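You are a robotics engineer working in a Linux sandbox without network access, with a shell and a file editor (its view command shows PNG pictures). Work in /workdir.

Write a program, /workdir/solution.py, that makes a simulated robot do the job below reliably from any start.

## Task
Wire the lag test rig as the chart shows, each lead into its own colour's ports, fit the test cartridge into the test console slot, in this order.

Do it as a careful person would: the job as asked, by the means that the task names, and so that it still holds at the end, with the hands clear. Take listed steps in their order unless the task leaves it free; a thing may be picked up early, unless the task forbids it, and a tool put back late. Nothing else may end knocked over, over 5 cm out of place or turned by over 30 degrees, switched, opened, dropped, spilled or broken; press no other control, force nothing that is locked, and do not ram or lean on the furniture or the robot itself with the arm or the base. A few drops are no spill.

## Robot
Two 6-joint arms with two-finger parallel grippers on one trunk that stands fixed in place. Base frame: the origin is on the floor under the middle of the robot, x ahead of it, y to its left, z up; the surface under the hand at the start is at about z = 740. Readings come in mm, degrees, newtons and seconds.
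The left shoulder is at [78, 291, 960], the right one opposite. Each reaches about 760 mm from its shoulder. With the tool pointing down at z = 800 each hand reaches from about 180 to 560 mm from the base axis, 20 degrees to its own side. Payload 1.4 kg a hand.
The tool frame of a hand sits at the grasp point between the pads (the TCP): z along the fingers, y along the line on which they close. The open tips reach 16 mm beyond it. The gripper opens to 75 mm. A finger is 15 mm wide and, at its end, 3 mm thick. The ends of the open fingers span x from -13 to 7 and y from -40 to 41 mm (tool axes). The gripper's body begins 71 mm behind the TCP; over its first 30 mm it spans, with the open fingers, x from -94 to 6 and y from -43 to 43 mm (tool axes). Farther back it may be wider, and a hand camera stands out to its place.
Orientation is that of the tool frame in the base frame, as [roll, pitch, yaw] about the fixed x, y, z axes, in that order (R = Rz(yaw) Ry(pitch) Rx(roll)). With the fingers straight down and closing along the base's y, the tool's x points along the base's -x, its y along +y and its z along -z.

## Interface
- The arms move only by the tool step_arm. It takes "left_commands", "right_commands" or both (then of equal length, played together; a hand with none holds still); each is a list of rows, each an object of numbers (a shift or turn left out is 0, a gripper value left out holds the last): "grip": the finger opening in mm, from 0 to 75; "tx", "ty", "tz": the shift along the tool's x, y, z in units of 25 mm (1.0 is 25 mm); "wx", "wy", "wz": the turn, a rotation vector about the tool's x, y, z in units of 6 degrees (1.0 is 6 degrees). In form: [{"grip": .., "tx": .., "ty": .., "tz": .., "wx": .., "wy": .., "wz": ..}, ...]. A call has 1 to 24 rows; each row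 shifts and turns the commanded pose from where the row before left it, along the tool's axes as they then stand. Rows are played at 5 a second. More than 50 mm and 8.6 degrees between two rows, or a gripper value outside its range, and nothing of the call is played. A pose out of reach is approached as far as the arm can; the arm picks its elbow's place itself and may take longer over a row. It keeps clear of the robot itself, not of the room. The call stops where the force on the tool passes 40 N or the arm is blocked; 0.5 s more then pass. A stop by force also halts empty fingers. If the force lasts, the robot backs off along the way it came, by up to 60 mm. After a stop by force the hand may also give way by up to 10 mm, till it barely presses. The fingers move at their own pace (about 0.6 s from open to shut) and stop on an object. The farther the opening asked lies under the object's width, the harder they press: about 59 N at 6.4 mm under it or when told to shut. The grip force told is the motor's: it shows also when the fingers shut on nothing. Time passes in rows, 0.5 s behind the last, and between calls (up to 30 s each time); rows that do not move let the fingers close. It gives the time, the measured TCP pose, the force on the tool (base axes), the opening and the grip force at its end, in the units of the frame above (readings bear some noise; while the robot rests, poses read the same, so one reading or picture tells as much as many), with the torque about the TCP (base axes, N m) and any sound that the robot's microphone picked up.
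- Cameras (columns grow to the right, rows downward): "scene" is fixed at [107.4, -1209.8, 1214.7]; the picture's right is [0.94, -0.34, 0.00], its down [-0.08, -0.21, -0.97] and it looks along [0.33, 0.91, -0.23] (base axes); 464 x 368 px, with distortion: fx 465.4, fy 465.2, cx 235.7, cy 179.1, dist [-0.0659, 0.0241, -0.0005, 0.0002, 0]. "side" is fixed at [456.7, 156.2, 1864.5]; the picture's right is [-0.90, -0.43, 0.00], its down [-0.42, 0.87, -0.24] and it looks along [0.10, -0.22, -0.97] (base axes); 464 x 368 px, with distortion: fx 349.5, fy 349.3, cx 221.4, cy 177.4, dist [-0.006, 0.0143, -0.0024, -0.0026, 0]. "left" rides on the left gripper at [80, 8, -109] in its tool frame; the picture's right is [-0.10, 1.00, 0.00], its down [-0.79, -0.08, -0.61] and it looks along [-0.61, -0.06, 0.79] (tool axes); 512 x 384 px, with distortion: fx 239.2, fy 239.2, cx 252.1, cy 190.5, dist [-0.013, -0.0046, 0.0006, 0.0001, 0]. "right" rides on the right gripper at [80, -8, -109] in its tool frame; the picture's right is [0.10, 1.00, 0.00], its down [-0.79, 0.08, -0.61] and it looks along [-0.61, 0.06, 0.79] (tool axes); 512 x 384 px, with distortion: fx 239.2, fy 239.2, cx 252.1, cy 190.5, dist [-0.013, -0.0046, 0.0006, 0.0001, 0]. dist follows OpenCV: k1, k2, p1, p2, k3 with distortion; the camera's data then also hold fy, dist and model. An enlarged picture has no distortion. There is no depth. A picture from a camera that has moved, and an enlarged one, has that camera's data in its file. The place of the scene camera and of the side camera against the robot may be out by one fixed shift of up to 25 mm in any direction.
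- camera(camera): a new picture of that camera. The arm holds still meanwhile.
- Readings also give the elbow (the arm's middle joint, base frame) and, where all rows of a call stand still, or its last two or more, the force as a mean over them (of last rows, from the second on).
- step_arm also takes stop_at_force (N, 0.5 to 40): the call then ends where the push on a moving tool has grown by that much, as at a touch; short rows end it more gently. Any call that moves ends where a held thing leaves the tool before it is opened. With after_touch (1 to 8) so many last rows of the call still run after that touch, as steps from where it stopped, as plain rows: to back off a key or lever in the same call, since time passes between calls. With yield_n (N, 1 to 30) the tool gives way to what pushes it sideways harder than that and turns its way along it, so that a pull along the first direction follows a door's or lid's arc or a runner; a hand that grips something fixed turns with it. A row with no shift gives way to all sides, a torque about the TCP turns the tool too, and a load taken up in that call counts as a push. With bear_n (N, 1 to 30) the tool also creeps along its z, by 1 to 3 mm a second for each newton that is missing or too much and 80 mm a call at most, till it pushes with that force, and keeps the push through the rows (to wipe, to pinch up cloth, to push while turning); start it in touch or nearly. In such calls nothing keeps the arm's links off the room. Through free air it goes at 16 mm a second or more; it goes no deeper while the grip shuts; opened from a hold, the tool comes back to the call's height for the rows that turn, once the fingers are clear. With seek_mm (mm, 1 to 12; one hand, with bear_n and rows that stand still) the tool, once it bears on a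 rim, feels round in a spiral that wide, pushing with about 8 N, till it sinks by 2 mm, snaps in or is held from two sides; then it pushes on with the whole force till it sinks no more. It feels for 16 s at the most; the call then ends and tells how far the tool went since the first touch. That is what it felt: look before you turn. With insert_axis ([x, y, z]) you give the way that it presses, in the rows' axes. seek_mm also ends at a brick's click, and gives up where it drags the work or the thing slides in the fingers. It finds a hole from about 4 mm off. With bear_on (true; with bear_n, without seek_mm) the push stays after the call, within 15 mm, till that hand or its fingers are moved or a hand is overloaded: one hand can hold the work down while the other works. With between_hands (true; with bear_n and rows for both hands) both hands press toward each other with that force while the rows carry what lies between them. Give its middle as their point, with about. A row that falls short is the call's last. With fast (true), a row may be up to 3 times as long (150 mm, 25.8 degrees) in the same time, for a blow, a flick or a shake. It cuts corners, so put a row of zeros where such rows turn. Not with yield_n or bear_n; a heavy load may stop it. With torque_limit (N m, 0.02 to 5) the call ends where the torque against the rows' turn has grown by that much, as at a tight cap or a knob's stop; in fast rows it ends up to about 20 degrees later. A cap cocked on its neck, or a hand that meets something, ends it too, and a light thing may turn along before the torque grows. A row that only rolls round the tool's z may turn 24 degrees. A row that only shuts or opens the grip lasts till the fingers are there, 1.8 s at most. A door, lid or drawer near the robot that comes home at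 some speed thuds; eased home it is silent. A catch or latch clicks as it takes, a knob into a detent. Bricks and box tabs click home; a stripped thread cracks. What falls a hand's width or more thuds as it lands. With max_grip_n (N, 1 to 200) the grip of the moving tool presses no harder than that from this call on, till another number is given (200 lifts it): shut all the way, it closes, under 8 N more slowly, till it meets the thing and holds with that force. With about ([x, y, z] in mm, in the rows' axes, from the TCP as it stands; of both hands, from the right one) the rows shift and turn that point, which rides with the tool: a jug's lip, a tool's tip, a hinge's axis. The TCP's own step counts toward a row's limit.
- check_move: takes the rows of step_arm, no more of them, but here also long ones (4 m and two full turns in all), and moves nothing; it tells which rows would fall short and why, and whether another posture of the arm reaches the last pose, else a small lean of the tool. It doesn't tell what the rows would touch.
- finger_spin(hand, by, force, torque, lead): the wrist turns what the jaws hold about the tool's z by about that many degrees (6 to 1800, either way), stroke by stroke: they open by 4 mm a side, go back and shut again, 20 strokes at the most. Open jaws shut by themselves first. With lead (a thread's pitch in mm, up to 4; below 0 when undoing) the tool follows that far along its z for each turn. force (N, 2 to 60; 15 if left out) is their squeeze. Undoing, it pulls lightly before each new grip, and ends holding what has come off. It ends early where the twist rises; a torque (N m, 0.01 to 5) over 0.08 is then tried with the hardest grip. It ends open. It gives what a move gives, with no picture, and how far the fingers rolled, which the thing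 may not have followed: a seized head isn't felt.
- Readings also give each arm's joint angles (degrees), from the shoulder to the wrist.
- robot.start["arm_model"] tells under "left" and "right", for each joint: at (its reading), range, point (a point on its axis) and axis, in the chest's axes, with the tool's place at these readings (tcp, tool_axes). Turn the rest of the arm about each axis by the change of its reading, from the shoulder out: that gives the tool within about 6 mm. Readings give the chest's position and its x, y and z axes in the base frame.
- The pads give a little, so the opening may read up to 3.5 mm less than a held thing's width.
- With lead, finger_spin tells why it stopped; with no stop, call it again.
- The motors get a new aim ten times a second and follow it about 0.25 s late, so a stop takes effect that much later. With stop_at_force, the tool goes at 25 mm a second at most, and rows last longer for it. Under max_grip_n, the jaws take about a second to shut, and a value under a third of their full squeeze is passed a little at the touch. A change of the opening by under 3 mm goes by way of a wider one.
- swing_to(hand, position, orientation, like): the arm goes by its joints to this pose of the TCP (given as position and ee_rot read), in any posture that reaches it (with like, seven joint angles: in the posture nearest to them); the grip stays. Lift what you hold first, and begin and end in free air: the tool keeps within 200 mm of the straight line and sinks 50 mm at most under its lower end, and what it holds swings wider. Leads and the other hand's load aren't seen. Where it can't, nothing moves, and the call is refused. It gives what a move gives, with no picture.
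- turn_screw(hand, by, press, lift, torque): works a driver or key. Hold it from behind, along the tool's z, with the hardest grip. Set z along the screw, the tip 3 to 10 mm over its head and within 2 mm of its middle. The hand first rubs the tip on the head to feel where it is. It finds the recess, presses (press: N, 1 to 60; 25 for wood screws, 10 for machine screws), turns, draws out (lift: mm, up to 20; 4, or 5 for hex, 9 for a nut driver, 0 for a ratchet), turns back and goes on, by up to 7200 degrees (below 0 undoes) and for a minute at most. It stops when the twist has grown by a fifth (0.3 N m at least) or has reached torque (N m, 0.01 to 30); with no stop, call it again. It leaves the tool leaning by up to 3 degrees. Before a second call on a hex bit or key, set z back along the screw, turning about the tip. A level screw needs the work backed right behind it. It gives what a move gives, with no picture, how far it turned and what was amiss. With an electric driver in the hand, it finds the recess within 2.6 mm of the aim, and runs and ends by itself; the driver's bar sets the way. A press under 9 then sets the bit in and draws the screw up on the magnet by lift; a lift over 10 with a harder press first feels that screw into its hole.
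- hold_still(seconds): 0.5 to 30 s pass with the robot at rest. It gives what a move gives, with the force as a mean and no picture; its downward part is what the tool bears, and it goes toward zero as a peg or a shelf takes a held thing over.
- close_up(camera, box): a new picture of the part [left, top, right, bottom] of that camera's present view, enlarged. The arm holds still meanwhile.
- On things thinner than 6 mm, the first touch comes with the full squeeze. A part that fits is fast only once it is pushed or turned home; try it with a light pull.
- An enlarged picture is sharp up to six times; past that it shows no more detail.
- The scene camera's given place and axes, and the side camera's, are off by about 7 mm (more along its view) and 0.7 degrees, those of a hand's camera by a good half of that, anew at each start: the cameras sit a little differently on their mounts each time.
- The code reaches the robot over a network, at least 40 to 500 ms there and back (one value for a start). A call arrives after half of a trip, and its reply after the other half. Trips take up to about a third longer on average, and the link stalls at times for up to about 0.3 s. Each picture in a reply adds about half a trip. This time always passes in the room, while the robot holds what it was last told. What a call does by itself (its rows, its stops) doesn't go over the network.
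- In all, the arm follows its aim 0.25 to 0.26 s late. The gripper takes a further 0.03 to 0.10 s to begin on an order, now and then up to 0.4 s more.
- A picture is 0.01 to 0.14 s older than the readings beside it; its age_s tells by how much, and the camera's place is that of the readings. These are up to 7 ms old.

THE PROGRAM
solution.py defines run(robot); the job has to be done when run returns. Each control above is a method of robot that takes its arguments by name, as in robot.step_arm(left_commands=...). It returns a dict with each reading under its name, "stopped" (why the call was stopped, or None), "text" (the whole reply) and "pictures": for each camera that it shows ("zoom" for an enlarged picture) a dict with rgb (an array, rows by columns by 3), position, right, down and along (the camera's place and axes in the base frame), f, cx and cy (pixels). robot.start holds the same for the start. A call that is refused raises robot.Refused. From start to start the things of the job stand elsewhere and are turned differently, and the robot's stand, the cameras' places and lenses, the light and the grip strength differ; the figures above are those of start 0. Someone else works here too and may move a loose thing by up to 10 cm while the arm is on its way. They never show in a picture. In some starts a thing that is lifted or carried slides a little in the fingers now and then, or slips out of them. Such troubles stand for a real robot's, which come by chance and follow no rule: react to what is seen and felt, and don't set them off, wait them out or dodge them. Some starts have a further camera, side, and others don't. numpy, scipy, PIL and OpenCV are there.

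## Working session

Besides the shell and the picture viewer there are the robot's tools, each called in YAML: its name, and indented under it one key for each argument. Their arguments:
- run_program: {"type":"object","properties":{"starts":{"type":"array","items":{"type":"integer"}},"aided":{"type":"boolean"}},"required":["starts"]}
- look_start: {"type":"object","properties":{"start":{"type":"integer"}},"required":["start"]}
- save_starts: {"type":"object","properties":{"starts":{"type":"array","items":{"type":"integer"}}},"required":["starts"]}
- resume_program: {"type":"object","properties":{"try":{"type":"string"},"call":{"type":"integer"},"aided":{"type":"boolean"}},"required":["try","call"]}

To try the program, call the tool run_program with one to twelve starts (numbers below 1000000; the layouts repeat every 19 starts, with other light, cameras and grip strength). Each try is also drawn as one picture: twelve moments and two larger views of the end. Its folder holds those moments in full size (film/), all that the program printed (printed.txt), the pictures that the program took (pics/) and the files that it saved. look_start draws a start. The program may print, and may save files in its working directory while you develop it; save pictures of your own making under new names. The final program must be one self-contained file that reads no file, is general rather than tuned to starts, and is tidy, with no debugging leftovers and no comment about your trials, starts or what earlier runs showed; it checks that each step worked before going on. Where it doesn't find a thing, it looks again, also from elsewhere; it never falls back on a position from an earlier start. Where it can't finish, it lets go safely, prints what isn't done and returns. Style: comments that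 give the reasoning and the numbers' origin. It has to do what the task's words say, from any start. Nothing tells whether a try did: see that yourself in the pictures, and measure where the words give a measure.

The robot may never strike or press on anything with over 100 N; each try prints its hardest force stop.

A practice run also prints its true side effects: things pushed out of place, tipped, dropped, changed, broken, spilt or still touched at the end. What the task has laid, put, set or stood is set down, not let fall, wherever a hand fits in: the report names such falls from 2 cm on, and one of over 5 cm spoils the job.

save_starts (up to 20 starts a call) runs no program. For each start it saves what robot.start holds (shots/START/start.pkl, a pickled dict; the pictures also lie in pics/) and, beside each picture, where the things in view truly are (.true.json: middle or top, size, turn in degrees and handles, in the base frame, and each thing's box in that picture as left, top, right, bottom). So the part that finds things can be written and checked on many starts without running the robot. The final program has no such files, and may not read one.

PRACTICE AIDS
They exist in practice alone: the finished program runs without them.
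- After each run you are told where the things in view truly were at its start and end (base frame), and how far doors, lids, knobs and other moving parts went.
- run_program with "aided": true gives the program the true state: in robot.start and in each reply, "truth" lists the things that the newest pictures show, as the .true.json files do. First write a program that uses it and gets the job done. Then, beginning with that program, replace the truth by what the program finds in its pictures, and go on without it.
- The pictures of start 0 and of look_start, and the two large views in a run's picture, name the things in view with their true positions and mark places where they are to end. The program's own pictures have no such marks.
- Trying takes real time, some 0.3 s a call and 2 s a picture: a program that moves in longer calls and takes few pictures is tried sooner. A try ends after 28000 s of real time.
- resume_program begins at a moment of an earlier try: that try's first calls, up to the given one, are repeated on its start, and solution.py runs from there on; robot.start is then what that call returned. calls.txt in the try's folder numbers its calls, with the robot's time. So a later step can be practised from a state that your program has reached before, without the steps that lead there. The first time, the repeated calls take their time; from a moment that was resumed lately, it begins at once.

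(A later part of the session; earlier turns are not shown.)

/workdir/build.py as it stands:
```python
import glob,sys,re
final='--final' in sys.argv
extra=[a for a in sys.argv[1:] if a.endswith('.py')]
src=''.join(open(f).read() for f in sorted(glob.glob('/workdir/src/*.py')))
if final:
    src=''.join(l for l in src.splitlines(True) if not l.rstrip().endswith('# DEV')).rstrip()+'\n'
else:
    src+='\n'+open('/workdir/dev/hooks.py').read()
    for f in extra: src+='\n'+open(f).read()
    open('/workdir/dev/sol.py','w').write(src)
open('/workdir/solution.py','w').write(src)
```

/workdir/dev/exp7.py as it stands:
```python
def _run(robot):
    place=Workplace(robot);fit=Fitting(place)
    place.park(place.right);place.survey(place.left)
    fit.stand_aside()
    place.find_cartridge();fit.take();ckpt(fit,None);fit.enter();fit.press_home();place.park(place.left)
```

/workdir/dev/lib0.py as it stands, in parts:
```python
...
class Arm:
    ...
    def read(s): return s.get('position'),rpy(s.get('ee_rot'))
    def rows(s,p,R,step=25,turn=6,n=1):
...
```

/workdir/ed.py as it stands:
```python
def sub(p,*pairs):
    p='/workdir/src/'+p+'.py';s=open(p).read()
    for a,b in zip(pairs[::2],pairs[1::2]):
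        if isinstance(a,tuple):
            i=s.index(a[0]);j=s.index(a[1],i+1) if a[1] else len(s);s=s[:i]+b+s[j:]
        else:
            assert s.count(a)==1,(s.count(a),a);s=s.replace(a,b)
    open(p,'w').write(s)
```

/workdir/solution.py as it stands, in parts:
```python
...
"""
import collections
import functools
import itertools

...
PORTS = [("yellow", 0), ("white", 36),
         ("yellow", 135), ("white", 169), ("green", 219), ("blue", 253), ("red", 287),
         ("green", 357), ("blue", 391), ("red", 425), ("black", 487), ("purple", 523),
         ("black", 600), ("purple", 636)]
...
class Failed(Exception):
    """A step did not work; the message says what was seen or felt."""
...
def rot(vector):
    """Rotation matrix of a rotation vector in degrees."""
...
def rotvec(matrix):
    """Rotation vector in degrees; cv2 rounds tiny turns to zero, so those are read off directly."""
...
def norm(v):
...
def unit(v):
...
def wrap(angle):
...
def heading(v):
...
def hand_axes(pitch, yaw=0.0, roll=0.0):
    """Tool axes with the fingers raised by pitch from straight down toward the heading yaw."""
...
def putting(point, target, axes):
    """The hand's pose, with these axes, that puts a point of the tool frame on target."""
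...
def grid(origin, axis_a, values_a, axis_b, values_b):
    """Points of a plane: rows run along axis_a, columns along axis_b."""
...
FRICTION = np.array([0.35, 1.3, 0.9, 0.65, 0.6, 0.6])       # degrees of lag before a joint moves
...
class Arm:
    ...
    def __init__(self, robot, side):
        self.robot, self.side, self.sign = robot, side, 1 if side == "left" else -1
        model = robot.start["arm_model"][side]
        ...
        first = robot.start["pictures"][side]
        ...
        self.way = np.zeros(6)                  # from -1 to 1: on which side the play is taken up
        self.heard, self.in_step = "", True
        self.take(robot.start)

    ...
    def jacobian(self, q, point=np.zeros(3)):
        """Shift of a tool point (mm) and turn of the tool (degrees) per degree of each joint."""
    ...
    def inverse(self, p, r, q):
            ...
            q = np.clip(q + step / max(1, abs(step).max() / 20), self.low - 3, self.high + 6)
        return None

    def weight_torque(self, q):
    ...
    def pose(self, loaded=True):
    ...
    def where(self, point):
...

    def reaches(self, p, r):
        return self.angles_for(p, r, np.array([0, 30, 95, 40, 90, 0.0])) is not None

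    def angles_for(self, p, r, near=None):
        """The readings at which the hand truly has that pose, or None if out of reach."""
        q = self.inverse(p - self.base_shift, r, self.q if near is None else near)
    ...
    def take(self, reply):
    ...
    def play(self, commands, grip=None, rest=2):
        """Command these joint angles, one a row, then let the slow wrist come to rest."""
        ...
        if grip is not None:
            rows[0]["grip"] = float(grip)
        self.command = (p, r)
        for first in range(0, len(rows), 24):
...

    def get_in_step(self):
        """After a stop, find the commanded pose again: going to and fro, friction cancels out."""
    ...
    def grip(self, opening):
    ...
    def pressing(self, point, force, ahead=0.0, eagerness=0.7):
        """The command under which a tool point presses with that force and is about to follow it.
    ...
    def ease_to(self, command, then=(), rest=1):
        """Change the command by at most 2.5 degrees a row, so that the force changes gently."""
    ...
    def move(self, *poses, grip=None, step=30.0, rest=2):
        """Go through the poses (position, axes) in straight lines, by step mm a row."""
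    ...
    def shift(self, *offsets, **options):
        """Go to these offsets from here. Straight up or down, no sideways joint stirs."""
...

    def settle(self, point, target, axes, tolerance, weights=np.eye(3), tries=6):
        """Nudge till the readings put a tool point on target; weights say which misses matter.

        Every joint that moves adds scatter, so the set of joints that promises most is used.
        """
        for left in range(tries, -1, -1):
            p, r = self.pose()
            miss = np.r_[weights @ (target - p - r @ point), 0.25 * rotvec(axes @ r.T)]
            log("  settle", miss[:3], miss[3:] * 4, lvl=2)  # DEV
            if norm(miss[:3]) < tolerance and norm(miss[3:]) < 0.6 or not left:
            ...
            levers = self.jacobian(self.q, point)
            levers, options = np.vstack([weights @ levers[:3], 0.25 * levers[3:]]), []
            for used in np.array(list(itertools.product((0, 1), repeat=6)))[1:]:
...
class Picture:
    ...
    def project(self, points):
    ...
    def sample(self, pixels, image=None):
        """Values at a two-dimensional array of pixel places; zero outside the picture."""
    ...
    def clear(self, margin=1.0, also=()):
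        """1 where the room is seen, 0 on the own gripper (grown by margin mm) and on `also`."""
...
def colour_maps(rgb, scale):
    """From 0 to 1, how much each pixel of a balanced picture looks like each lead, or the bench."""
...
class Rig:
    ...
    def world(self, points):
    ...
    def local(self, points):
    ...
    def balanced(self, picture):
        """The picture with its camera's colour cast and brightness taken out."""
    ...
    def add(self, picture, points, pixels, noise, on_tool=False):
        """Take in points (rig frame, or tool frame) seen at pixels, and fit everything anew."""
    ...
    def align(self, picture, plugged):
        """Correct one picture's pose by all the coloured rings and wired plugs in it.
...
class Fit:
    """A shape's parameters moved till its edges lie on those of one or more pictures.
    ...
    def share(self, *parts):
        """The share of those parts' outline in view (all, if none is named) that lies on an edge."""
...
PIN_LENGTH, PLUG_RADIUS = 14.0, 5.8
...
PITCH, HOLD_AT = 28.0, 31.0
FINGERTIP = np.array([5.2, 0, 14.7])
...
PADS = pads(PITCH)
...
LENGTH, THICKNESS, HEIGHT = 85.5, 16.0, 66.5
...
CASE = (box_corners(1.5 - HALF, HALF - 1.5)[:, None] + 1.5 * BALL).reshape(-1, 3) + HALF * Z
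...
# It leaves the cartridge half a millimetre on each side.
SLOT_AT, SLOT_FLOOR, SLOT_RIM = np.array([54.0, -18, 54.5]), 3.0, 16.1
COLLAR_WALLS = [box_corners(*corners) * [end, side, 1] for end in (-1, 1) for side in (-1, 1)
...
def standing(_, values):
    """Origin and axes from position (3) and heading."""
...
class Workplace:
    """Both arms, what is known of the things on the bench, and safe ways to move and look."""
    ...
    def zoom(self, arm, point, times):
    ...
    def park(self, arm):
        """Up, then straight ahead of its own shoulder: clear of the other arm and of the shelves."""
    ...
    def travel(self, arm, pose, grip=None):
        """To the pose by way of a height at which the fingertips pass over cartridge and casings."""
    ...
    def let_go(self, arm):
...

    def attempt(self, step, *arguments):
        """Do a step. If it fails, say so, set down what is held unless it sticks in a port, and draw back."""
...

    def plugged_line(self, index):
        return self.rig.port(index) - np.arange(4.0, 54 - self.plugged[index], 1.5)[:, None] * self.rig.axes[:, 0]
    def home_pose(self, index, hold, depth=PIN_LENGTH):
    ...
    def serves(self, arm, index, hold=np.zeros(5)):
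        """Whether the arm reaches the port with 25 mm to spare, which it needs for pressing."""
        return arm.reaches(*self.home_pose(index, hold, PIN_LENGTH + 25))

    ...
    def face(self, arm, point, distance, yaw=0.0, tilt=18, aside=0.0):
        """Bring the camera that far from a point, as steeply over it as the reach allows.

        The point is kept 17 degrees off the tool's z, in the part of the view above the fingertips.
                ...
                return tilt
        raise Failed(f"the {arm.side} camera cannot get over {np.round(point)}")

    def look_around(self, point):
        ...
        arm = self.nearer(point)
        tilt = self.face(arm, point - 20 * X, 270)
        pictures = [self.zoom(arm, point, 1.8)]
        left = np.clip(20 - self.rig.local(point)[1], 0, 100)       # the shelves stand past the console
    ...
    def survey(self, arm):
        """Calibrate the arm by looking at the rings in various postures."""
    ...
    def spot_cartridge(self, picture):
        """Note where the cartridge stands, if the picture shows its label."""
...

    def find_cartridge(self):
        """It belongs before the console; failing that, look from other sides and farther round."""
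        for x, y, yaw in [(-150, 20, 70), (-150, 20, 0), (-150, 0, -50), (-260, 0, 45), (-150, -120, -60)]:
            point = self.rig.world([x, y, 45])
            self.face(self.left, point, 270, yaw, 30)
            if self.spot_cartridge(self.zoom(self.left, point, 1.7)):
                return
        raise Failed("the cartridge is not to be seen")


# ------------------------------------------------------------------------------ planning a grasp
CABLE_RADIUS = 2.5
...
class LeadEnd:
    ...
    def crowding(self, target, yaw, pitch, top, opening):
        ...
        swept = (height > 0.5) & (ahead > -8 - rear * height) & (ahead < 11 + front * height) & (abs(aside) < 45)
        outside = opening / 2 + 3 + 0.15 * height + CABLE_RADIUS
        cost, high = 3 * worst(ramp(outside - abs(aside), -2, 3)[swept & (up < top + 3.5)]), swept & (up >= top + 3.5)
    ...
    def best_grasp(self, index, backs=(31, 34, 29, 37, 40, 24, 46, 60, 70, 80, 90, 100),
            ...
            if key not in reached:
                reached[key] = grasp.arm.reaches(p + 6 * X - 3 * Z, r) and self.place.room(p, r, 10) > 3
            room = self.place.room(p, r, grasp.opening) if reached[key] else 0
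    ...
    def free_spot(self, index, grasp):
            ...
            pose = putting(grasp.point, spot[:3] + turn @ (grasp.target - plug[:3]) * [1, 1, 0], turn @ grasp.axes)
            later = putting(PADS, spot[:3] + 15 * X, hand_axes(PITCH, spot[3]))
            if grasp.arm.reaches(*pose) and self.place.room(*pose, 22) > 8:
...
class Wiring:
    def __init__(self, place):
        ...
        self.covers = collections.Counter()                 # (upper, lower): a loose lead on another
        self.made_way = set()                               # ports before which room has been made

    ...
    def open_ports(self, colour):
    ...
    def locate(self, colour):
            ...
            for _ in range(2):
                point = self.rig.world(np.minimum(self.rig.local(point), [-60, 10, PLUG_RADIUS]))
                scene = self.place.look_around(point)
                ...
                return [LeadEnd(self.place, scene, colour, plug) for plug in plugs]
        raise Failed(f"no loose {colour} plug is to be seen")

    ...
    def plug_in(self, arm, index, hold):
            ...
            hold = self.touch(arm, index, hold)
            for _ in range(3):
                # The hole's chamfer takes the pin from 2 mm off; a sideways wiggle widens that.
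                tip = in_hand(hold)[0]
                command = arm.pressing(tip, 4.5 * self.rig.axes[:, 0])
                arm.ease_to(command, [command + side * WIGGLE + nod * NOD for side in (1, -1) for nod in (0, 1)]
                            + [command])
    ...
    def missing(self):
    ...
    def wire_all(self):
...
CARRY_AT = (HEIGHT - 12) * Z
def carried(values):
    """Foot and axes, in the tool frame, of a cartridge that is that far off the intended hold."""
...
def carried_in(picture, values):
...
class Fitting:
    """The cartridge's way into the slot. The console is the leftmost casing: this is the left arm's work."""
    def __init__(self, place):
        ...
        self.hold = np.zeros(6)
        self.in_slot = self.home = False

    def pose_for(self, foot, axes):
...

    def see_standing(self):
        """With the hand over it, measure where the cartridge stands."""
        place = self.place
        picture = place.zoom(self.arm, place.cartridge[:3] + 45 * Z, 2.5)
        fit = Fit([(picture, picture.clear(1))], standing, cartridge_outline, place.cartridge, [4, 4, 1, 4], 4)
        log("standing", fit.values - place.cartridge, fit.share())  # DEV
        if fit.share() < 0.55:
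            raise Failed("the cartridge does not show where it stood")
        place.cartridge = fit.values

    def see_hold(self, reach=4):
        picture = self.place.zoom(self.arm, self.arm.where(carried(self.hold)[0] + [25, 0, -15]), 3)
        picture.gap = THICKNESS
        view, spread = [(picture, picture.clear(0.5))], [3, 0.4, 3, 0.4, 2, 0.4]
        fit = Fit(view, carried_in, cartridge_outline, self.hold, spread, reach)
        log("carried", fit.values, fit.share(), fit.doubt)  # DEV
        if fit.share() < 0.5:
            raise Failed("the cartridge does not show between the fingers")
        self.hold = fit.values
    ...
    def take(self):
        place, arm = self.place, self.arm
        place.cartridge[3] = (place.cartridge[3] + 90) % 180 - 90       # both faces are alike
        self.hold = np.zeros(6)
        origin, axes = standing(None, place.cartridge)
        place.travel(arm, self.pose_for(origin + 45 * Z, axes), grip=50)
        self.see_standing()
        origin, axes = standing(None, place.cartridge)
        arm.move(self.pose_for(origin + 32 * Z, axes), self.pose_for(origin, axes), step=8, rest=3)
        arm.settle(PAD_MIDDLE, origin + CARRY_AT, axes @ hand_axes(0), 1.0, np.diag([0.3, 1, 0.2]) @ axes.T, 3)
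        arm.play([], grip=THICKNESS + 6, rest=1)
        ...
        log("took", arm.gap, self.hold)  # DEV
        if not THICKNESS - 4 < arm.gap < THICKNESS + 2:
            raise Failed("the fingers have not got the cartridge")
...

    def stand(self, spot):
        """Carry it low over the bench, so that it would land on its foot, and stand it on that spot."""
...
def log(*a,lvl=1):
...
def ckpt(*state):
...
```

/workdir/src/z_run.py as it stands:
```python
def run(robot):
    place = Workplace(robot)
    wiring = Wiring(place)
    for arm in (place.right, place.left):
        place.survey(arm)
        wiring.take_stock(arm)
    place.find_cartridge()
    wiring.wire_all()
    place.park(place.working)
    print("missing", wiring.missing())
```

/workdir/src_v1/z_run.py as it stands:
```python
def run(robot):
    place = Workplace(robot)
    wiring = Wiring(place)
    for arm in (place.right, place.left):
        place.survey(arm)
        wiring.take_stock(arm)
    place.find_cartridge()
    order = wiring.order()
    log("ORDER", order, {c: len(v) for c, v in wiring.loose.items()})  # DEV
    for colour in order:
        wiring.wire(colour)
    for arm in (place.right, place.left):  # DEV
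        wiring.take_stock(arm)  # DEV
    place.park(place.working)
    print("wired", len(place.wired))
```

```bash
cd /workdir
python3 - <<'E'
from ed import sub
sub('b_arm',
'''    def reaches(self, p, r):
        return self.angles_for(p, r, np.array([0, 30, 95, 40, 90, 0.0])) is not None
''','''    def reaches(self, p, r):
        """Whether the elbow is still well bent in that pose; under 35 the hand strays by a centimetre."""
        q = self.angles_for(p, r, np.array([0, 30, 95, 40, 90, 0.0]))
        return q is not None and q[2] > 40
''',
'''        self.heard, self.in_step = "", True
''','''        self.heard, self.in_step, self.squeezing = "", True, False
''',
'''            rows[0]["grip"] = float(grip)
''','''            rows[0]["grip"], self.squeezing = float(grip), grip == 0
''',
'''tolerance, weights=np.eye(3), tries=6):
        """Nudge till the readings put a tool point on target; weights say which misses matter.

        Every joint that moves adds scatter, so the set of joints that promises most is used.
''','''tolerance, weights, tries, per_degree=0.25):
        """Nudge till the readings put a tool point on target; weights say which misses matter.

        Every joint that moves adds scatter, so the set of joints that promises most is used.
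''',
'0.25 * rotvec(axes @ r.T)]','per_degree * rotvec(axes @ r.T)]',
'miss[3:] * 4, lvl','miss[3:] / per_degree, lvl',
'0.25 * levers[3:]]','per_degree * levers[3:]]')
sub('n_grasp','0.15 * height + CABLE_RADIUS','0.15 * height + 1',
'grasp.arm.reaches(p + 6 * X - 3 * Z, r)','grasp.arm.reaches(p - 4 * X, r)',
'spot[:3] + 15 * X, hand','spot[:3] + 5 * X, hand')
sub('g_cartridge','SLOT_AT, SLOT_FLOOR, SLOT_RIM = np.array([54.0, -18, 54.5]), 3.0, 16.1','SLOT_AT, SLOT_RIM = np.array([54.0, -18, 54.5]), 16.1')
sub('m_job',
'''with 25 mm to spare, which it needs for pressing."""
        return arm.reaches(*self.home_pose(index, hold, PIN_LENGTH + 25))''','''with 12 mm to spare, which it needs for pressing."""
        return arm.reaches(*self.home_pose(index, hold, PIN_LENGTH + 12))''',
('    def attempt(self','    def plugged_line'),'''    def has_cartridge(self, arm):
        return arm.squeezing and THICKNESS - 3 < arm.gap < THICKNESS + 2

    def draw_back(self):
        """Stop pressing, set down a plug unless it sticks in a port, and rise. The cartridge is kept."""
        arm = self.working
        arm.ease_to(arm.at_rest)
        at = self.rig.local(arm.where(PADS))
        if self.has_cartridge(arm):
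            arm.shift([-4, 0, 20], step=8)
        elif at[2] < 90 or arm.squeezing:
            if arm.squeezing and arm.gap > 0.8 and at[0] < 4 - HOLD_AT:
                back = -max(0, at[0] + 80) * X
                arm.shift(back, back + (PLUG_RADIUS + 2 - at[2]) * Z, step=10)
            self.let_go(arm)
        if not arm.in_step:
            arm.get_in_step()

    def attempt(self, step, *arguments, tries=1):
        """Do a step, drawing back whenever it fails; returns whether it worked."""
        for _ in range(tries):
            try:
                step(*arguments)
                return True
            except Failed as trouble:
                print(f"{step.__name__}: {trouble}")
                log("FAILED", step.__name__, trouble)  # DEV
            for _ in range(2):
                with contextlib.suppress(Failed):
                    self.draw_back()
                    break
        return False

''',
('    def find_cartridge(self',None),'''    def find_cartridge(self):
        """Look where it last stood, or else before the console; then from other sides and all round."""
        middle = [-150, 20, 0] if self.cartridge is None else self.rig.local(self.cartridge[:3])
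        for x, y, yaw in [(0, 0, 70), (0, 0, 0), (0, -20, -50), (-100, -20, 45), (0, -130, -60), (90, -30, 30)]:
            point = self.rig.world(np.clip(middle + np.array([x, y, 45]), [-280, -600, 45], [-80, 50, 45]))
            if self.face(self.left, point, 270, yaw, 30) and self.spot_cartridge(self.zoom(self.left, point, 1.7)):
                return
        raise Failed("the cartridge is not to be seen")


''',
'''        """Bring the camera that far from a point, as steeply over it as the reach allows.
''','''        """Bring the camera that far from a point, as steeply over it as it gets; returns the tilt, or None.
''',
'''        raise Failed(f"the {arm.side} camera cannot get over {np.round(point)}")
''','''        return None
''',
'''        tilt = self.face(arm, point - 20 * X, 270)
        pictures''','''        tilt = self.face(arm, point - 20 * X, 270) or 32
        pictures''')
sub('p_wire',
'''        self.made_way = set() ''','''        self.lost = set()                                   # leads that were looked for in vain
        self.made_way = set() ''',
'''        raise Failed(f"no loose {colour} plug is to be seen")''','''        self.lost.add(colour)
        raise Failed(f"no loose {colour} plug is to be seen")''',
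'''point = self.rig.world(np.minimum(self.rig.local(point), [-60, 10, PLUG_RADIUS]))''',
'''point = self.rig.world(np.clip(self.rig.local(point), [-240, -720, 0], [-60, 10, PLUG_RADIUS]))''',
'''        for _ in range(3):
            for colour in order:
                for _ in range(7):
                    if self.open_ports(colour):''','''        for _ in range(3):
            self.lost.clear()
            for colour in order:
                for _ in range(7):
                    if self.open_ports(colour) and colour not in self.lost:''')
sub('r_fit',
'''        self.in_slot = self.home = False
''','''        self.spot = None                        # bare bench, where it waits during the wiring
        self.in_slot = self.home = False
''',
'[3, 0.4, 3, 0.4, 2, 0.4]','[3, 0.4, 1, 0.3, 0.3, 0.3]',
('    def see_standing','    def see_hold'),'''    def see_standing(self):
        """With the hand over it, measure where the cartridge stands; returns whether it does."""
        place = self.place
        picture = place.zoom(self.arm, place.cartridge[:3] + 45 * Z, 2.5)
        fit = Fit([(picture, picture.clear(1))], standing, cartridge_outline, place.cartridge, [4, 4, 1, 4], 4)
        log("standing", fit.values - place.cartridge, fit.share())  # DEV
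        if fit.share() > 0.55:
            place.cartridge = fit.values
        return fit.share() > 0.55

    def go_over(self):
        place = self.place
        place.cartridge[3] = (place.cartridge[3] + 90) % 180 - 90       # both faces are alike
        origin, axes = standing(None, place.cartridge)
        place.travel(self.arm, self.pose_for(origin + 45 * Z, axes), grip=50)
        return self.see_standing()

''',
'''        if fit.share() < 0.5:
            raise Failed("the cartridge does not show between''','''        if fit.share() < 0.5 or not self.place.has_cartridge(self.arm):
            raise Failed("the cartridge does not show between''',
('''        place, arm = self.place, self.arm
        place.cartridge[3] =''','''        origin, axes = standing(None, place.cartridge)
        arm.move(self.pose_for(origin + 32'''),'''        place, arm = self.place, self.arm
        if place.has_cartridge(arm):
            return
        self.hold = np.zeros(6)
        if place.cartridge is None or not self.go_over():
            place.find_cartridge()
            if not self.go_over():
                raise Failed("the cartridge no longer shows where it stood")
''',
'if not THICKNESS - 4 < arm.gap < THICKNESS + 2:','if not place.has_cartridge(arm):',
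('    def stand(self',None),'''    def find_spot(self):
        """Bare bench in the near left corner, beyond the reach of the leads' loops."""
        place, rig = self.place, self.rig
        corner = rig.world([-270, 0, 0])
        place.face(self.arm, corner, 330)
        picture = place.zoom(self.arm, corner, 1.5)
        points = rig.world(grid(0 * X, X, np.arange(-420.0, -150, 2), Y, np.arange(-300.0, 150, 2)))
        bench = colour_maps(rig.balanced(picture), picture.focal[0] / 330)["bench"] * picture.clear(2)
        bare = ndimage.distance_transform_edt(picture.sample(picture.project(points), bench) > 0.5, 2)
        bare = ndimage.minimum_filter1d(bare, int(LENGTH - THICKNESS) // 2, 0) - THICKNESS / 2
        x, y, _ = np.moveaxis(rig.local(points), -1, 0)
        merit = np.minimum(bare, 40) - 0.5 * np.maximum(x + 290, 0) + 0.1 * y
        best = np.unravel_index(merit.argmax(), merit.shape)
        log("aside", x[best], y[best], bare[best])  # DEV
        if bare[best] < 15:
            raise Failed("there is no bare spot for the cartridge")
        self.spot = np.r_[points[best], rig.pose[3]]

    def stand_aside(self):
        """The leads would sweep the cartridge over, so it is carried, low over the bench, out of their way."""
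        if self.spot is None:
            self.find_spot()
        self.take()
        arm, (origin, axes) = self.arm, standing(None, self.spot)
        over = np.r_[origin[:2], max(self.foot()[2], origin[2] + 20)]
        arm.move(self.pose_for(over, axes), self.pose_for(origin + 12 * Z, axes), step=20)
        self.see_hold()
        arm.move(self.pose_for(origin - 3 * Z, axes), step=3, rest=3)
        self.place.cartridge = np.r_[self.foot()[:2], self.spot[2:]]
        log("stood", self.foot() - origin)  # DEV
        arm.grip(50)
        arm.shift(48 * Z, step=12, rest=3)
        if not self.see_standing():
            raise Failed("the cartridge does not stand where it was put")

    def off_slot(self):
        """From one picture that shows both: the foot's place from the middle of the slot's mouth."""
        picture = self.see_hold(2)
        foot, axes = carried_in(picture, self.hold)
        view = [(picture, picture.clear(0.7, [foot + CASE @ axes.T]))]
        fit = max((Fit(view, standing, slot_outline, np.r_[self.rig.world(SLOT_AT + x * X), self.rig.pose[3] + 90],
                       [2, 2, 0.5, 0.5], 2.5) for x in (-4, 0, 4)), key=Fit.share)
        log("slot", fit.values[:3] - self.rig.world(SLOT_AT), fit.share(), foot - fit.values[:3] - SLOT_RIM * Z, wrap(heading(axes[:, 0]) - fit.values[3] + 180), self.arm.q)  # DEV
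        if fit.share() < 0.45:
            raise Failed("the slot does not show under the cartridge")
        return foot - fit.values[:3] - SLOT_RIM * Z

    def enter(self):
        """Set the foot into the slot. At the edge of reach the hand has to lean, and the cartridge with it."""
        rig, arm, shoulder = self.rig, self.arm, np.eye(6)[1]
        mouth = rig.world(SLOT_AT + SLOT_RIM * Z)
        for lean in np.arange(4, 18, 0.5):
            axes = rig.axes @ rot(-lean * Y) @ rot(-90 * Z)
            if arm.reaches(*self.pose_for(mouth + 4 * Z, axes)):
                break
        log("enter", lean)  # DEV
        arm.move(self.pose_for(np.r_[self.foot()[:2], mouth[2] + 15], arm.pose()[1] @ carried(self.hold)[1]),
                 self.pose_for(mouth + [-50, 0, 20], axes), step=25, rest=1)
        for _ in range(5):
            arm.move(self.pose_for(mouth + [3, 0, 10], axes), step=7, rest=3)
            offset = self.off_slot()
            point, mouth = carried(self.hold)[0], self.foot() - offset
            # The shoulder alone swings it down exactly: 14 mm, and 1.5 degrees more to press with 4 N.
            lever = arm.jacobian(arm.q, point)[:3, 1]
            swing = unit(lever)
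            arm.settle(point, mouth + X - 9 * swing, self.pose_for(mouth, axes)[1], 0.8,
                       np.eye(3) - 0.8 * np.outer(swing, swing), 6, 0.5)
            start, lead = arm.at_rest, (FRICTION[1] + 14 / norm(lever) + 1.5) * shoulder
            arm.heard = ""
            self.off_slot()  # DEV
            arm.play([start + share * lead for share in np.linspace(0.4, 1, 6)], rest=1)
            self.off_slot()  # DEV
            for size in (1.8, 3.0):
                # The rim's chamfer takes it from 3 mm off, if a dwindling wiggle overcomes the friction.
                arm.play([start + lead + size * (1 - a / 15) * np.array([0, 0, 0, np.cos(a), np.sin(a), np.sin(1.5 * a)])
                          for a in range(16)])
                offset = self.off_slot()
                if offset[2] < -3.5 and norm(offset[:2]) < 2.5:
                    return self.let_in(lean)
            arm.ease_to(start - 2 * shoulder)
        raise Failed("the cartridge does not enter the slot")

    def let_in(self, lean):
        """Loosen the grip while the wrist tips the cartridge upright, so that it slides down the slot."""
        arm = self.arm
        angle = CARRY_AT[2] * np.radians(lean) / norm(arm.jacobian(arm.q)[:3, 3])
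        arm.ease_to(arm.at_rest - (angle + FRICTION[3]) * np.eye(6)[3])
        self.in_slot = True
        arm.grip(THICKNESS + 12)
        self.place.zoom(arm, arm.where(carried(self.hold)[0] + [25, 0, -15]), 3)  # DEV
        arm.grip(50)
        p, r = arm.pose()
        arm.move((p + 45 * Z, rot(-6 * Y) @ r), (p + [-50, 0, 60], rot(-6 * Y) @ r), step=12)

    def seat(self):
        """How high the cartridge's foot is over the slot's floor, seen from the front."""
        place, slot = self.place, self.rig.world(SLOT_AT)
        place.face(self.arm, slot + 23 * Z, 230, tilt=58)
        picture = place.zoom(self.arm, slot + 13 * Z, 2.5)
        self.rig.align(picture, place.plugged)
        fit = max((Fit([(picture, picture.clear(1))], lambda _, v: (slot + v[:3], self.rig.axes @ rot(v[3:]) @ rot(90 * Z)),
                       cartridge_outline, [0, 0, z, 0, 0, 0], [0.7, 1, 4, 2, 3, 0.5], 3) for z in (0, 4, 8)), key=Fit.share)
        log("seat", fit.values, fit.share(), fit.doubt)  # DEV
        if fit.share() < 0.5:
            self.in_slot = False
            raise Failed("the cartridge does not show in the slot")
        return fit.values[2]

    def press_home(self):
        """Press on its top with the shut fingers till it snaps in; before that it stands 1.4 mm higher."""
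        arm = self.arm
        top = self.rig.world(SLOT_AT + (HEIGHT + self.seat()) * Z)
        for pitch in range(15, 60, 3):
            over, axes = putting(FINGERTIP, top + 20 * Z, hand_axes(pitch))
            if arm.reaches(over + 10 * X, axes):
                break
        arm.move((over - 70 * X, axes), (over, axes), grip=1, step=20, rest=3)
        arm.move(putting(FINGERTIP, top, axes), step=5, rest=3)
        for force in (6, 10, 15, 20, 25):
            arm.ease_to(arm.pressing(FINGERTIP, -force * Z, 3, 1), rest=2)
            log("press", pitch, force, arm.where(FINGERTIP) - top, arm.heard, arm.force)  # DEV
            if "snap" in arm.heard and force >= 10:
                break
        arm.ease_to(arm.at_rest)
        arm.shift([-3, 0, 25], [-70, 0, 30], step=12)
        self.home = self.seat() < (2 if "snap" in arm.heard else 0.4)
        if not self.home:
            raise Failed("the cartridge does not snap in")

    def fit(self):
        if not self.in_slot:
            self.take()
            ckpt(self, None)  # DEV
            self.enter()
        self.press_home()


''')
sub('a_head','import collections\n','import collections\nimport contextlib\n')
open('src/z_run.py','w').write('''def do_job(place, wiring, fitting):
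    for arm in (place.right, place.left):
        if not place.attempt(place.survey, arm, tries=2):
            return
        place.attempt(wiring.take_stock, arm, tries=2)
    place.attempt(fitting.stand_aside, tries=4)
    if not place.has_cartridge(fitting.arm):
        wiring.wire_all()
    if not wiring.missing():                    # the cartridge comes only after the wiring
        place.attempt(fitting.fit, tries=5)
    if place.has_cartridge(fitting.arm):
        place.attempt(fitting.stand_aside)


def run(robot):
    place = Workplace(robot)
    wiring, fitting = Wiring(place), Fitting(place)
    do_job(place, wiring, fitting)
    place.attempt(place.park, place.working, tries=2)
    undone = [f"the {PORTS[index][0]} plug in port {index + 1} from the left" for index in wiring.missing()]
    undone += ["the cartridge in its slot"] * (not fitting.home)
    print("Not done: " + "; ".join(undone) if undone else "All leads are wired and the cartridge is fitted.")
''')
open('dev/exp7.py','w').write('''def _run(robot):
    place=Workplace(robot);fit=Fitting(place)
    place.park(place.right);place.survey(place.left)
    place.attempt(fit.stand_aside,tries=2)
    place.attempt(fit.fit,tries=2);place.park(place.left);print(fit.home)
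''')
E
grep -n "settle(" src/*.py | cut -c1-170; python3 build.py dev/exp7.py && python3 -c "import ast;ast.parse(open('solution.py').read())" && python3 -m pyflakes solution.py 2>&1 | head
```

```text
src/b_arm.py:279:    def settle(self, point, target, axes, tolerance, weights, tries, per_degree=0.25):
src/p_wire.py:104:        arm.settle(point, np.r_[target[:2], arm.where(point)[2]], grasp.axes, 1.0, weights, 4)
src/p_wire.py:235:        arm.settle(tip, hole + start, arm.pose()[1], 0.8, np.eye(3) - 0.85 * np.outer(swing, swing), 6)
src/r_fit.py:72:        arm.settle(PAD_MIDDLE, origin + CARRY_AT, axes @ hand_axes(0), 1.0, np.diag([0.3, 1, 0.2]) @ axes.T, 3)
src/r_fit.py:149:            arm.settle(point, mouth + X - 9 * swing, self.pose_for(mouth, axes)[1], 0.8,
python3.13: No module named pyflakes
```

run_program:
  starts: [2,4,6,7,8,10,11,18]

```text
start 2: the program ran to its end; ended at 112 s after 68 calls; force stops 1, the hardest at 40 N; side effects: none; picture: runs/017_start2/film.png
truly, at the start (base frame, mm): yellow lead middle [367.0, 194.0, 743.0]; yellow plug middle [479.0, 217.0, 746.0], turned -90.0 degrees; yellow plug middle [479.0, 171.0, 746.0], turned -90.0 degrees; white lead middle [403.0, 440.0, 738.0]; white plug middle [508.0, 393.0, 746.0], turned -126.0 degrees; white plug middle [480.0, 356.0, 746.0], turned -127.0 degrees; green lead middle [329.0, 43.0, 743.0]; green plug middle [443.0, 33.0, 746.0], turned -106.0 degrees; green plug middle [430.0, -11.0, 746.0], turned -106.0 degrees; blue lead middle [305.0, 133.0, 743.0]; blue plug middle [419.0, 130.0, 746.0], turned -103.0 degrees; blue plug middle [409.0, 85.0, 746.0], turned -103.0 degrees; red lead middle [357.0, -122.0, 744.0]; red plug middle [454.0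, -65.0, 746.0], turned -71.0 degrees; red plug middle [469.0, -108.0, 746.0], turned -71.0 degrees; black lead middle [411.0, -368.0, 743.0]
truly, at the end (base frame, mm): yellow lead middle [367.0, 194.0, 743.0]; yellow plug middle [479.0, 217.0, 746.0], turned -90.0 degrees; yellow plug middle [479.0, 171.0, 746.0], turned -90.0 degrees; white lead middle [403.0, 440.0, 738.0]; white plug middle [508.0, 393.0, 746.0], turned -126.0 degrees; white plug middle [480.0, 356.0, 746.0], turned -127.0 degrees; green lead middle [329.0, 43.0, 743.0]; green plug middle [443.0, 33.0, 746.0], turned -106.0 degrees; green plug middle [430.0, -11.0, 746.0], turned -106.0 degrees; blue lead middle [305.0, 133.0, 743.0]; blue plug middle [419.0, 130.0, 746.0], turned -103.0 degrees; blue plug middle [409.0, 85.0, 746.0], turned -103.0 degrees; red lead middle [357.0, -122.0, 744.0]; red plug middle [454.0, -65.0, 746.0], turned -71.0 degrees; red plug middle [469.0, -108.0, 746.0], turned -71.0 degrees; black lead middle [411.0, -368.0, 743.0]
fit: left arm: out of reach
fit: left arm: stopped in row 11 (left hand): the force on the tool passed its limit at 40 N (the readings are from after the stop); the commanded pose is now the measured one
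False

start 4: the program ran to its end; ended at 140 s after 74 calls; force stops 0; side effects: none; picture: runs/017_start4/film.png
truly, at the start (base frame, mm): yellow lead middle [345.0, 174.0, 743.0]; yellow plug middle [454.0, 208.0, 746.0], turned -85.0 degrees; yellow plug middle [458.0, 162.0, 746.0], turned -85.0 degrees; white lead middle [364.0, 293.0, 743.0]; white plug middle [480.0, 304.0, 746.0], turned -102.0 degrees; white plug middle [471.0, 259.0, 746.0], turned -102.0 degrees; green lead middle [355.0, -45.0, 744.0]; green plug middle [465.0, 8.0, 746.0], turned -69.0 degrees; green plug middle [463.0, -45.0, 746.0], turned -75.0 degrees; blue lead middle [367.0, 60.0, 743.0]; blue plug middle [464.0, 120.0, 746.0], turned -69.0 degrees; blue plug middle [480.0, 77.0, 746.0], turned -69.0 degrees; red lead middle [303.0, -114.0, 743.0]; red plug middle [396.0, -47.0, 746.0], turned -71.0 degrees; red plug middle [419.0, -99.0, 746.0], turned -69.0 degrees; black lead middle [403.0, -374.0, 743.0]
truly, at the end (base frame, mm): yellow lead middle [345.0, 174.0, 743.0]; yellow plug middle [454.0, 208.0, 746.0], turned -85.0 degrees; yellow plug middle [458.0, 162.0, 746.0], turned -85.0 degrees; white lead middle [364.0, 292.0, 743.0]; white plug middle [480.0, 304.0, 746.0], turned -102.0 degrees; white plug middle [471.0, 259.0, 746.0], turned -102.0 degrees; green lead middle [355.0, -45.0, 744.0]; green plug middle [465.0, 8.0, 746.0], turned -69.0 degrees; green plug middle [463.0, -45.0, 746.0], turned -75.0 degrees; blue lead middle [367.0, 60.0, 743.0]; blue plug middle [464.0, 120.0, 746.0], turned -69.0 degrees; blue plug middle [480.0, 77.0, 746.0], turned -69.0 degrees; red lead middle [303.0, -114.0, 743.0]; red plug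 middle [396.0, -47.0, 746.0], turned -71.0 degrees; red plug middle [419.0, -99.0, 746.0], turned -69.0 degrees; black lead middle [403.0, -374.0, 743.0]
True

start 6: the program ran to its end; ended at 119 s after 73 calls; force stops 0; side effects: none; picture: runs/017_start6/film.png
truly, at the start (base frame, mm): yellow lead middle [351.0, 206.0, 744.0]; yellow plug middle [463.0, 223.0, 746.0], turned -92.0 degrees; yellow plug middle [463.0, 179.0, 746.0], turned -93.0 degrees; white lead middle [359.0, 258.0, 744.0]; white plug middle [468.0, 305.0, 746.0], turned -73.0 degrees; white plug middle [466.0, 266.0, 746.0], turned -70.0 degrees; green lead middle [321.0, 39.0, 743.0]; green plug middle [434.0, 25.0, 746.0], turned -109.0 degrees; green plug middle [420.0, -19.0, 746.0], turned -109.0 degrees; blue lead middle [406.0, 110.0, 743.0]; blue plug middle [518.0, 134.0, 746.0], turned -90.0 degrees; blue plug middle [518.0, 88.0, 746.0], turned -90.0 degrees; red lead middle [276.0, -112.0, 743.0]; red plug middle [387.0, -82.0, 746.0], turned -86.0 degrees; red plug middle [390.0, -127.0, 746.0], turned -86.0 degrees; black lead middle [293.0, -331.0, 743.0]
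truly, at the end (base frame, mm): yellow lead middle [351.0, 206.0, 744.0]; yellow plug middle [463.0, 223.0, 746.0], turned -92.0 degrees; yellow plug middle [463.0, 179.0, 746.0], turned -93.0 degrees; white lead middle [359.0, 258.0, 744.0]; white plug middle [468.0, 305.0, 746.0], turned -73.0 degrees; white plug middle [466.0, 266.0, 746.0], turned -70.0 degrees; green lead middle [321.0, 39.0, 743.0]; green plug middle [434.0, 25.0, 746.0], turned -109.0 degrees; green plug middle [420.0, -19.0, 746.0], turned -109.0 degrees; blue lead middle [406.0, 110.0, 743.0]; blue plug middle [518.0, 134.0, 746.0], turned -90.0 degrees; blue plug middle [518.0, 88.0, 746.0], turned -90.0 degrees; red lead middle [276.0, -112.0, 743.0]; red plug middle [387.0, -82.0, 746.0], turned -86.0 degrees; red plug middle [390.0, -127.0, 746.0], turned -86.0 degrees; black lead middle [293.0, -331.0, 743.0]
True

start 7: the program ran to its end; ended at 130 s after 71 calls; force stops 0; side effects: none; picture: runs/017_start7/film.png
truly, at the start (base frame, mm): yellow lead middle [333.0, 233.0, 744.0]; yellow plug middle [442.0, 244.0, 746.0], turned -89.0 degrees; yellow plug middle [447.0, 226.0, 746.0], turned -85.0 degrees; white lead middle [331.0, 292.0, 744.0]; white plug middle [431.0, 357.0, 746.0], turned -67.0 degrees; white plug middle [437.0, 313.0, 746.0], turned -65.0 degrees; green lead middle [296.0, 11.0, 743.0]; green plug middle [399.0, 61.0, 746.0], turned -76.0 degrees; green plug middle [411.0, 17.0, 746.0], turned -76.0 degrees; blue lead middle [383.0, 126.0, 743.0]; blue plug middle [492.0, 161.0, 746.0], turned -84.0 degrees; blue plug middle [497.0, 115.0, 746.0], turned -84.0 degrees; red lead middle [385.0, -84.0, 743.0]; red plug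 middle [480.0, -19.0, 746.0], turned -67.0 degrees; red plug middle [498.0, -61.0, 746.0], turned -67.0 degrees; black lead middle [335.0, -323.0, 743.0]
truly, at the end (base frame, mm): yellow lead middle [333.0, 233.0, 744.0]; yellow plug middle [442.0, 244.0, 746.0], turned -89.0 degrees; yellow plug middle [447.0, 226.0, 746.0], turned -85.0 degrees; white lead middle [331.0, 292.0, 744.0]; white plug middle [431.0, 357.0, 746.0], turned -67.0 degrees; white plug middle [437.0, 313.0, 746.0], turned -65.0 degrees; green lead middle [296.0, 11.0, 743.0]; green plug middle [399.0, 61.0, 746.0], turned -76.0 degrees; green plug middle [411.0, 17.0, 746.0], turned -76.0 degrees; blue lead middle [383.0, 126.0, 743.0]; blue plug middle [492.0, 161.0, 746.0], turned -84.0 degrees; blue plug middle [497.0, 115.0, 746.0], turned -84.0 degrees; red lead middle [385.0, -84.0, 743.0]; red plug middle [480.0, -19.0, 746.0], turned -67.0 degrees; red plug middle [498.0, -61.0, 746.0], turned -67.0 degrees; black lead middle [335.0, -323.0, 743.0]
True

start 8: the program ran to its end; ended at 114 s after 74 calls; force stops 0; side effects: none; picture: runs/017_start8/film.png
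truly, at the start (base frame, mm): yellow lead middle [370.0, 193.0, 743.0]; yellow plug middle [481.0, 219.0, 746.0], turned -88.0 degrees; yellow plug middle [482.0, 173.0, 746.0], turned -88.0 degrees; white lead middle [339.0, 310.0, 743.0]; white plug middle [447.0, 355.0, 746.0], turned -91.0 degrees; white plug middle [446.0, 309.0, 746.0], turned -91.0 degrees; green lead middle [330.0, 32.0, 743.0]; green plug middle [443.0, 19.0, 746.0], turned -108.0 degrees; green plug middle [429.0, -25.0, 746.0], turned -108.0 degrees; blue lead middle [384.0, 120.0, 743.0]; blue plug middle [497.0, 135.0, 746.0], turned -94.0 degrees; blue plug middle [494.0, 89.0, 746.0], turned -94.0 degrees; red lead middle [393.0, -138.0, 743.0]; red plug middle [479.0, -68.0, 746.0], turned -69.0 degrees; red plug middle [511.0, -116.0, 746.0], turned -66.0 degrees; black lead middle [399.0, -250.0, 743.0]
truly, at the end (base frame, mm): yellow lead middle [370.0, 193.0, 743.0]; yellow plug middle [481.0, 219.0, 746.0], turned -88.0 degrees; yellow plug middle [482.0, 173.0, 746.0], turned -88.0 degrees; white lead middle [339.0, 310.0, 743.0]; white plug middle [447.0, 355.0, 746.0], turned -91.0 degrees; white plug middle [446.0, 309.0, 746.0], turned -91.0 degrees; green lead middle [330.0, 32.0, 743.0]; green plug middle [443.0, 19.0, 746.0], turned -108.0 degrees; green plug middle [429.0, -25.0, 746.0], turned -108.0 degrees; blue lead middle [384.0, 120.0, 743.0]; blue plug middle [497.0, 135.0, 746.0], turned -94.0 degrees; blue plug middle [494.0, 89.0, 746.0], turned -94.0 degrees; red lead middle [393.0, -138.0, 743.0]; red plug middle [479.0, -68.0, 746.0], turned -69.0 degrees; red plug middle [511.0, -116.0, 746.0], turned -66.0 degrees; black lead middle [399.0,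 -250.0, 743.0]
True

start 10: the program ran to its end; ended at 142 s after 71 calls; force stops 0; side effects: none; picture: runs/017_start10/film.png
truly, at the start (base frame, mm): yellow lead middle [392.0, 116.0, 743.0]; yellow plug middle [495.0, 166.0, 746.0], turned -76.0 degrees; yellow plug middle [507.0, 121.0, 746.0], turned -76.0 degrees; white lead middle [373.0, 225.0, 743.0]; white plug middle [484.0, 253.0, 746.0], turned -88.0 degrees; white plug middle [486.0, 207.0, 746.0], turned -88.0 degrees; green lead middle [332.0, -35.0, 743.0]; green plug middle [444.0, -9.0, 746.0], turned -88.0 degrees; green plug middle [445.0, -55.0, 746.0], turned -88.0 degrees; blue lead middle [274.0, 151.0, 743.0]; blue plug middle [386.0, 177.0, 746.0], turned -88.0 degrees; blue plug middle [387.0, 130.0, 746.0], turned -90.0 degrees; red lead middle [359.0, -168.0, 743.0]; red plug middle [467.0, -129.0, 746.0], turned -82.0 degrees; red plug middle [474.0, -174.0, 746.0], turned -82.0 degrees; black lead middle [395.0, -426.0, 743.0]
truly, at the end (base frame, mm): yellow lead middle [392.0, 116.0, 743.0]; yellow plug middle [495.0, 166.0, 746.0], turned -76.0 degrees; yellow plug middle [507.0, 121.0, 746.0], turned -76.0 degrees; white lead middle [373.0, 225.0, 743.0]; white plug middle [484.0, 253.0, 746.0], turned -88.0 degrees; white plug middle [486.0, 207.0, 746.0], turned -88.0 degrees; green lead middle [332.0, -35.0, 743.0]; green plug middle [444.0, -9.0, 746.0], turned -88.0 degrees; green plug middle [445.0, -55.0, 746.0], turned -88.0 degrees; blue lead middle [274.0, 151.0, 743.0]; blue plug middle [386.0, 177.0, 746.0], turned -88.0 degrees; blue plug middle [387.0, 130.0, 746.0], turned -90.0 degrees; red lead middle [359.0, -168.0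, 743.0]; red plug middle [467.0, -129.0, 746.0], turned -82.0 degrees; red plug middle [474.0, -174.0, 746.0], turned -82.0 degrees; black lead middle [395.0, -426.0, 743.0]
True

start 11: the program ran to its end; ended at 114 s after 73 calls; force stops 0; side effects: none; picture: runs/017_start11/film.png
truly, at the start (base frame, mm): yellow lead middle [315.0, 249.0, 743.0]; yellow plug middle [426.0, 278.0, 746.0], turned -87.0 degrees; yellow plug middle [429.0, 232.0, 746.0], turned -87.0 degrees; white lead middle [400.0, 300.0, 743.0]; white plug middle [496.0, 306.0, 746.0], turned -74.0 degrees; white plug middle [508.0, 261.0, 746.0], turned -74.0 degrees; green lead middle [274.0, 85.0, 743.0]; green plug middle [388.0, 90.0, 746.0], turned -99.0 degrees; green plug middle [381.0, 44.0, 746.0], turned -99.0 degrees; blue lead middle [344.0, 152.0, 743.0]; blue plug middle [457.0, 175.0, 746.0], turned -90.0 degrees; blue plug middle [456.0, 129.0, 746.0], turned -90.0 degrees; red lead middle [383.0, -97.0, 743.0]; red plug middle [477.0, -32.0, 746.0], turned -67.0 degrees; red plug middle [495.0, -74.0, 746.0], turned -67.0 degrees; black lead middle [359.0, -290.0, 743.0]
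truly, at the end (base frame, mm): yellow lead middle [315.0, 249.0, 743.0]; yellow plug middle [426.0, 278.0, 746.0], turned -87.0 degrees; yellow plug middle [429.0, 232.0, 746.0], turned -87.0 degrees; white lead middle [400.0, 300.0, 743.0]; white plug middle [496.0, 306.0, 746.0], turned -74.0 degrees; white plug middle [508.0, 261.0, 746.0], turned -74.0 degrees; green lead middle [274.0, 85.0, 743.0]; green plug middle [388.0, 90.0, 746.0], turned -99.0 degrees; green plug middle [381.0, 44.0, 746.0], turned -99.0 degrees; blue lead middle [344.0, 152.0, 743.0]; blue plug middle [457.0, 175.0, 746.0], turned -90.0 degrees; blue plug middle [456.0, 129.0, 746.0], turned -90.0 degrees; red lead middle [383.0, -97.0, 743.0]; red plug middle [477.0, -32.0, 746.0], turned -67.0 degrees; red plug middle [495.0, -74.0, 746.0], turned -67.0 degrees; black lead middle [359.0, -290.0, 743.0]
True

start 18: the program ran to its end; ended at 122 s after 74 calls; force stops 0; side effects: none; picture: runs/017_start18/film.png
truly, at the start (base frame, mm): yellow lead middle [394.0, 154.0, 743.0]; yellow plug middle [500.0, 197.0, 746.0], turned -79.0 degrees; yellow plug middle [508.0, 152.0, 746.0], turned -79.0 degrees; white lead middle [383.0, 333.0, 743.0]; white plug middle [500.0, 323.0, 746.0], turned -124.0 degrees; white plug middle [474.0, 286.0, 746.0], turned -124.0 degrees; green lead middle [357.0, -3.0, 744.0]; green plug middle [466.0, 8.0, 746.0], turned -97.0 degrees; green plug middle [472.0, -34.0, 746.0], turned -96.0 degrees; blue lead middle [361.0, 52.0, 744.0]; blue plug middle [474.0, 100.0, 746.0], turned -75.0 degrees; blue plug middle [463.0, 62.0, 746.0], turned -66.0 degrees; red lead middle [314.0, -128.0, 743.0]; red plug middle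 [415.0, -75.0, 746.0], turned -74.0 degrees; red plug middle [428.0, -119.0, 746.0], turned -74.0 degrees; black lead middle [387.0, -323.0, 743.0]
truly, at the end (base frame, mm): yellow lead middle [394.0, 154.0, 743.0]; yellow plug middle [500.0, 197.0, 746.0], turned -79.0 degrees; yellow plug middle [508.0, 152.0, 746.0], turned -79.0 degrees; white lead middle [383.0, 333.0, 743.0]; white plug middle [500.0, 323.0, 746.0], turned -124.0 degrees; white plug middle [474.0, 286.0, 746.0], turned -124.0 degrees; green lead middle [357.0, -3.0, 744.0]; green plug middle [466.0, 8.0, 746.0], turned -97.0 degrees; green plug middle [472.0, -34.0, 746.0], turned -96.0 degrees; blue lead middle [361.0, 52.0, 744.0]; blue plug middle [474.0, 100.0, 746.0], turned -75.0 degrees; blue plug middle [463.0, 62.0, 746.0], turned -66.0 degrees; red lead middle [314.0, -128.0, 743.0]; red plug middle [415.0, -75.0, 746.0], turned -74.0 degrees; red plug middle [428.0, -119.0, 746.0], turned -74.0 degrees; black lead middle [387.0, -323.0, 743.0]
True
```

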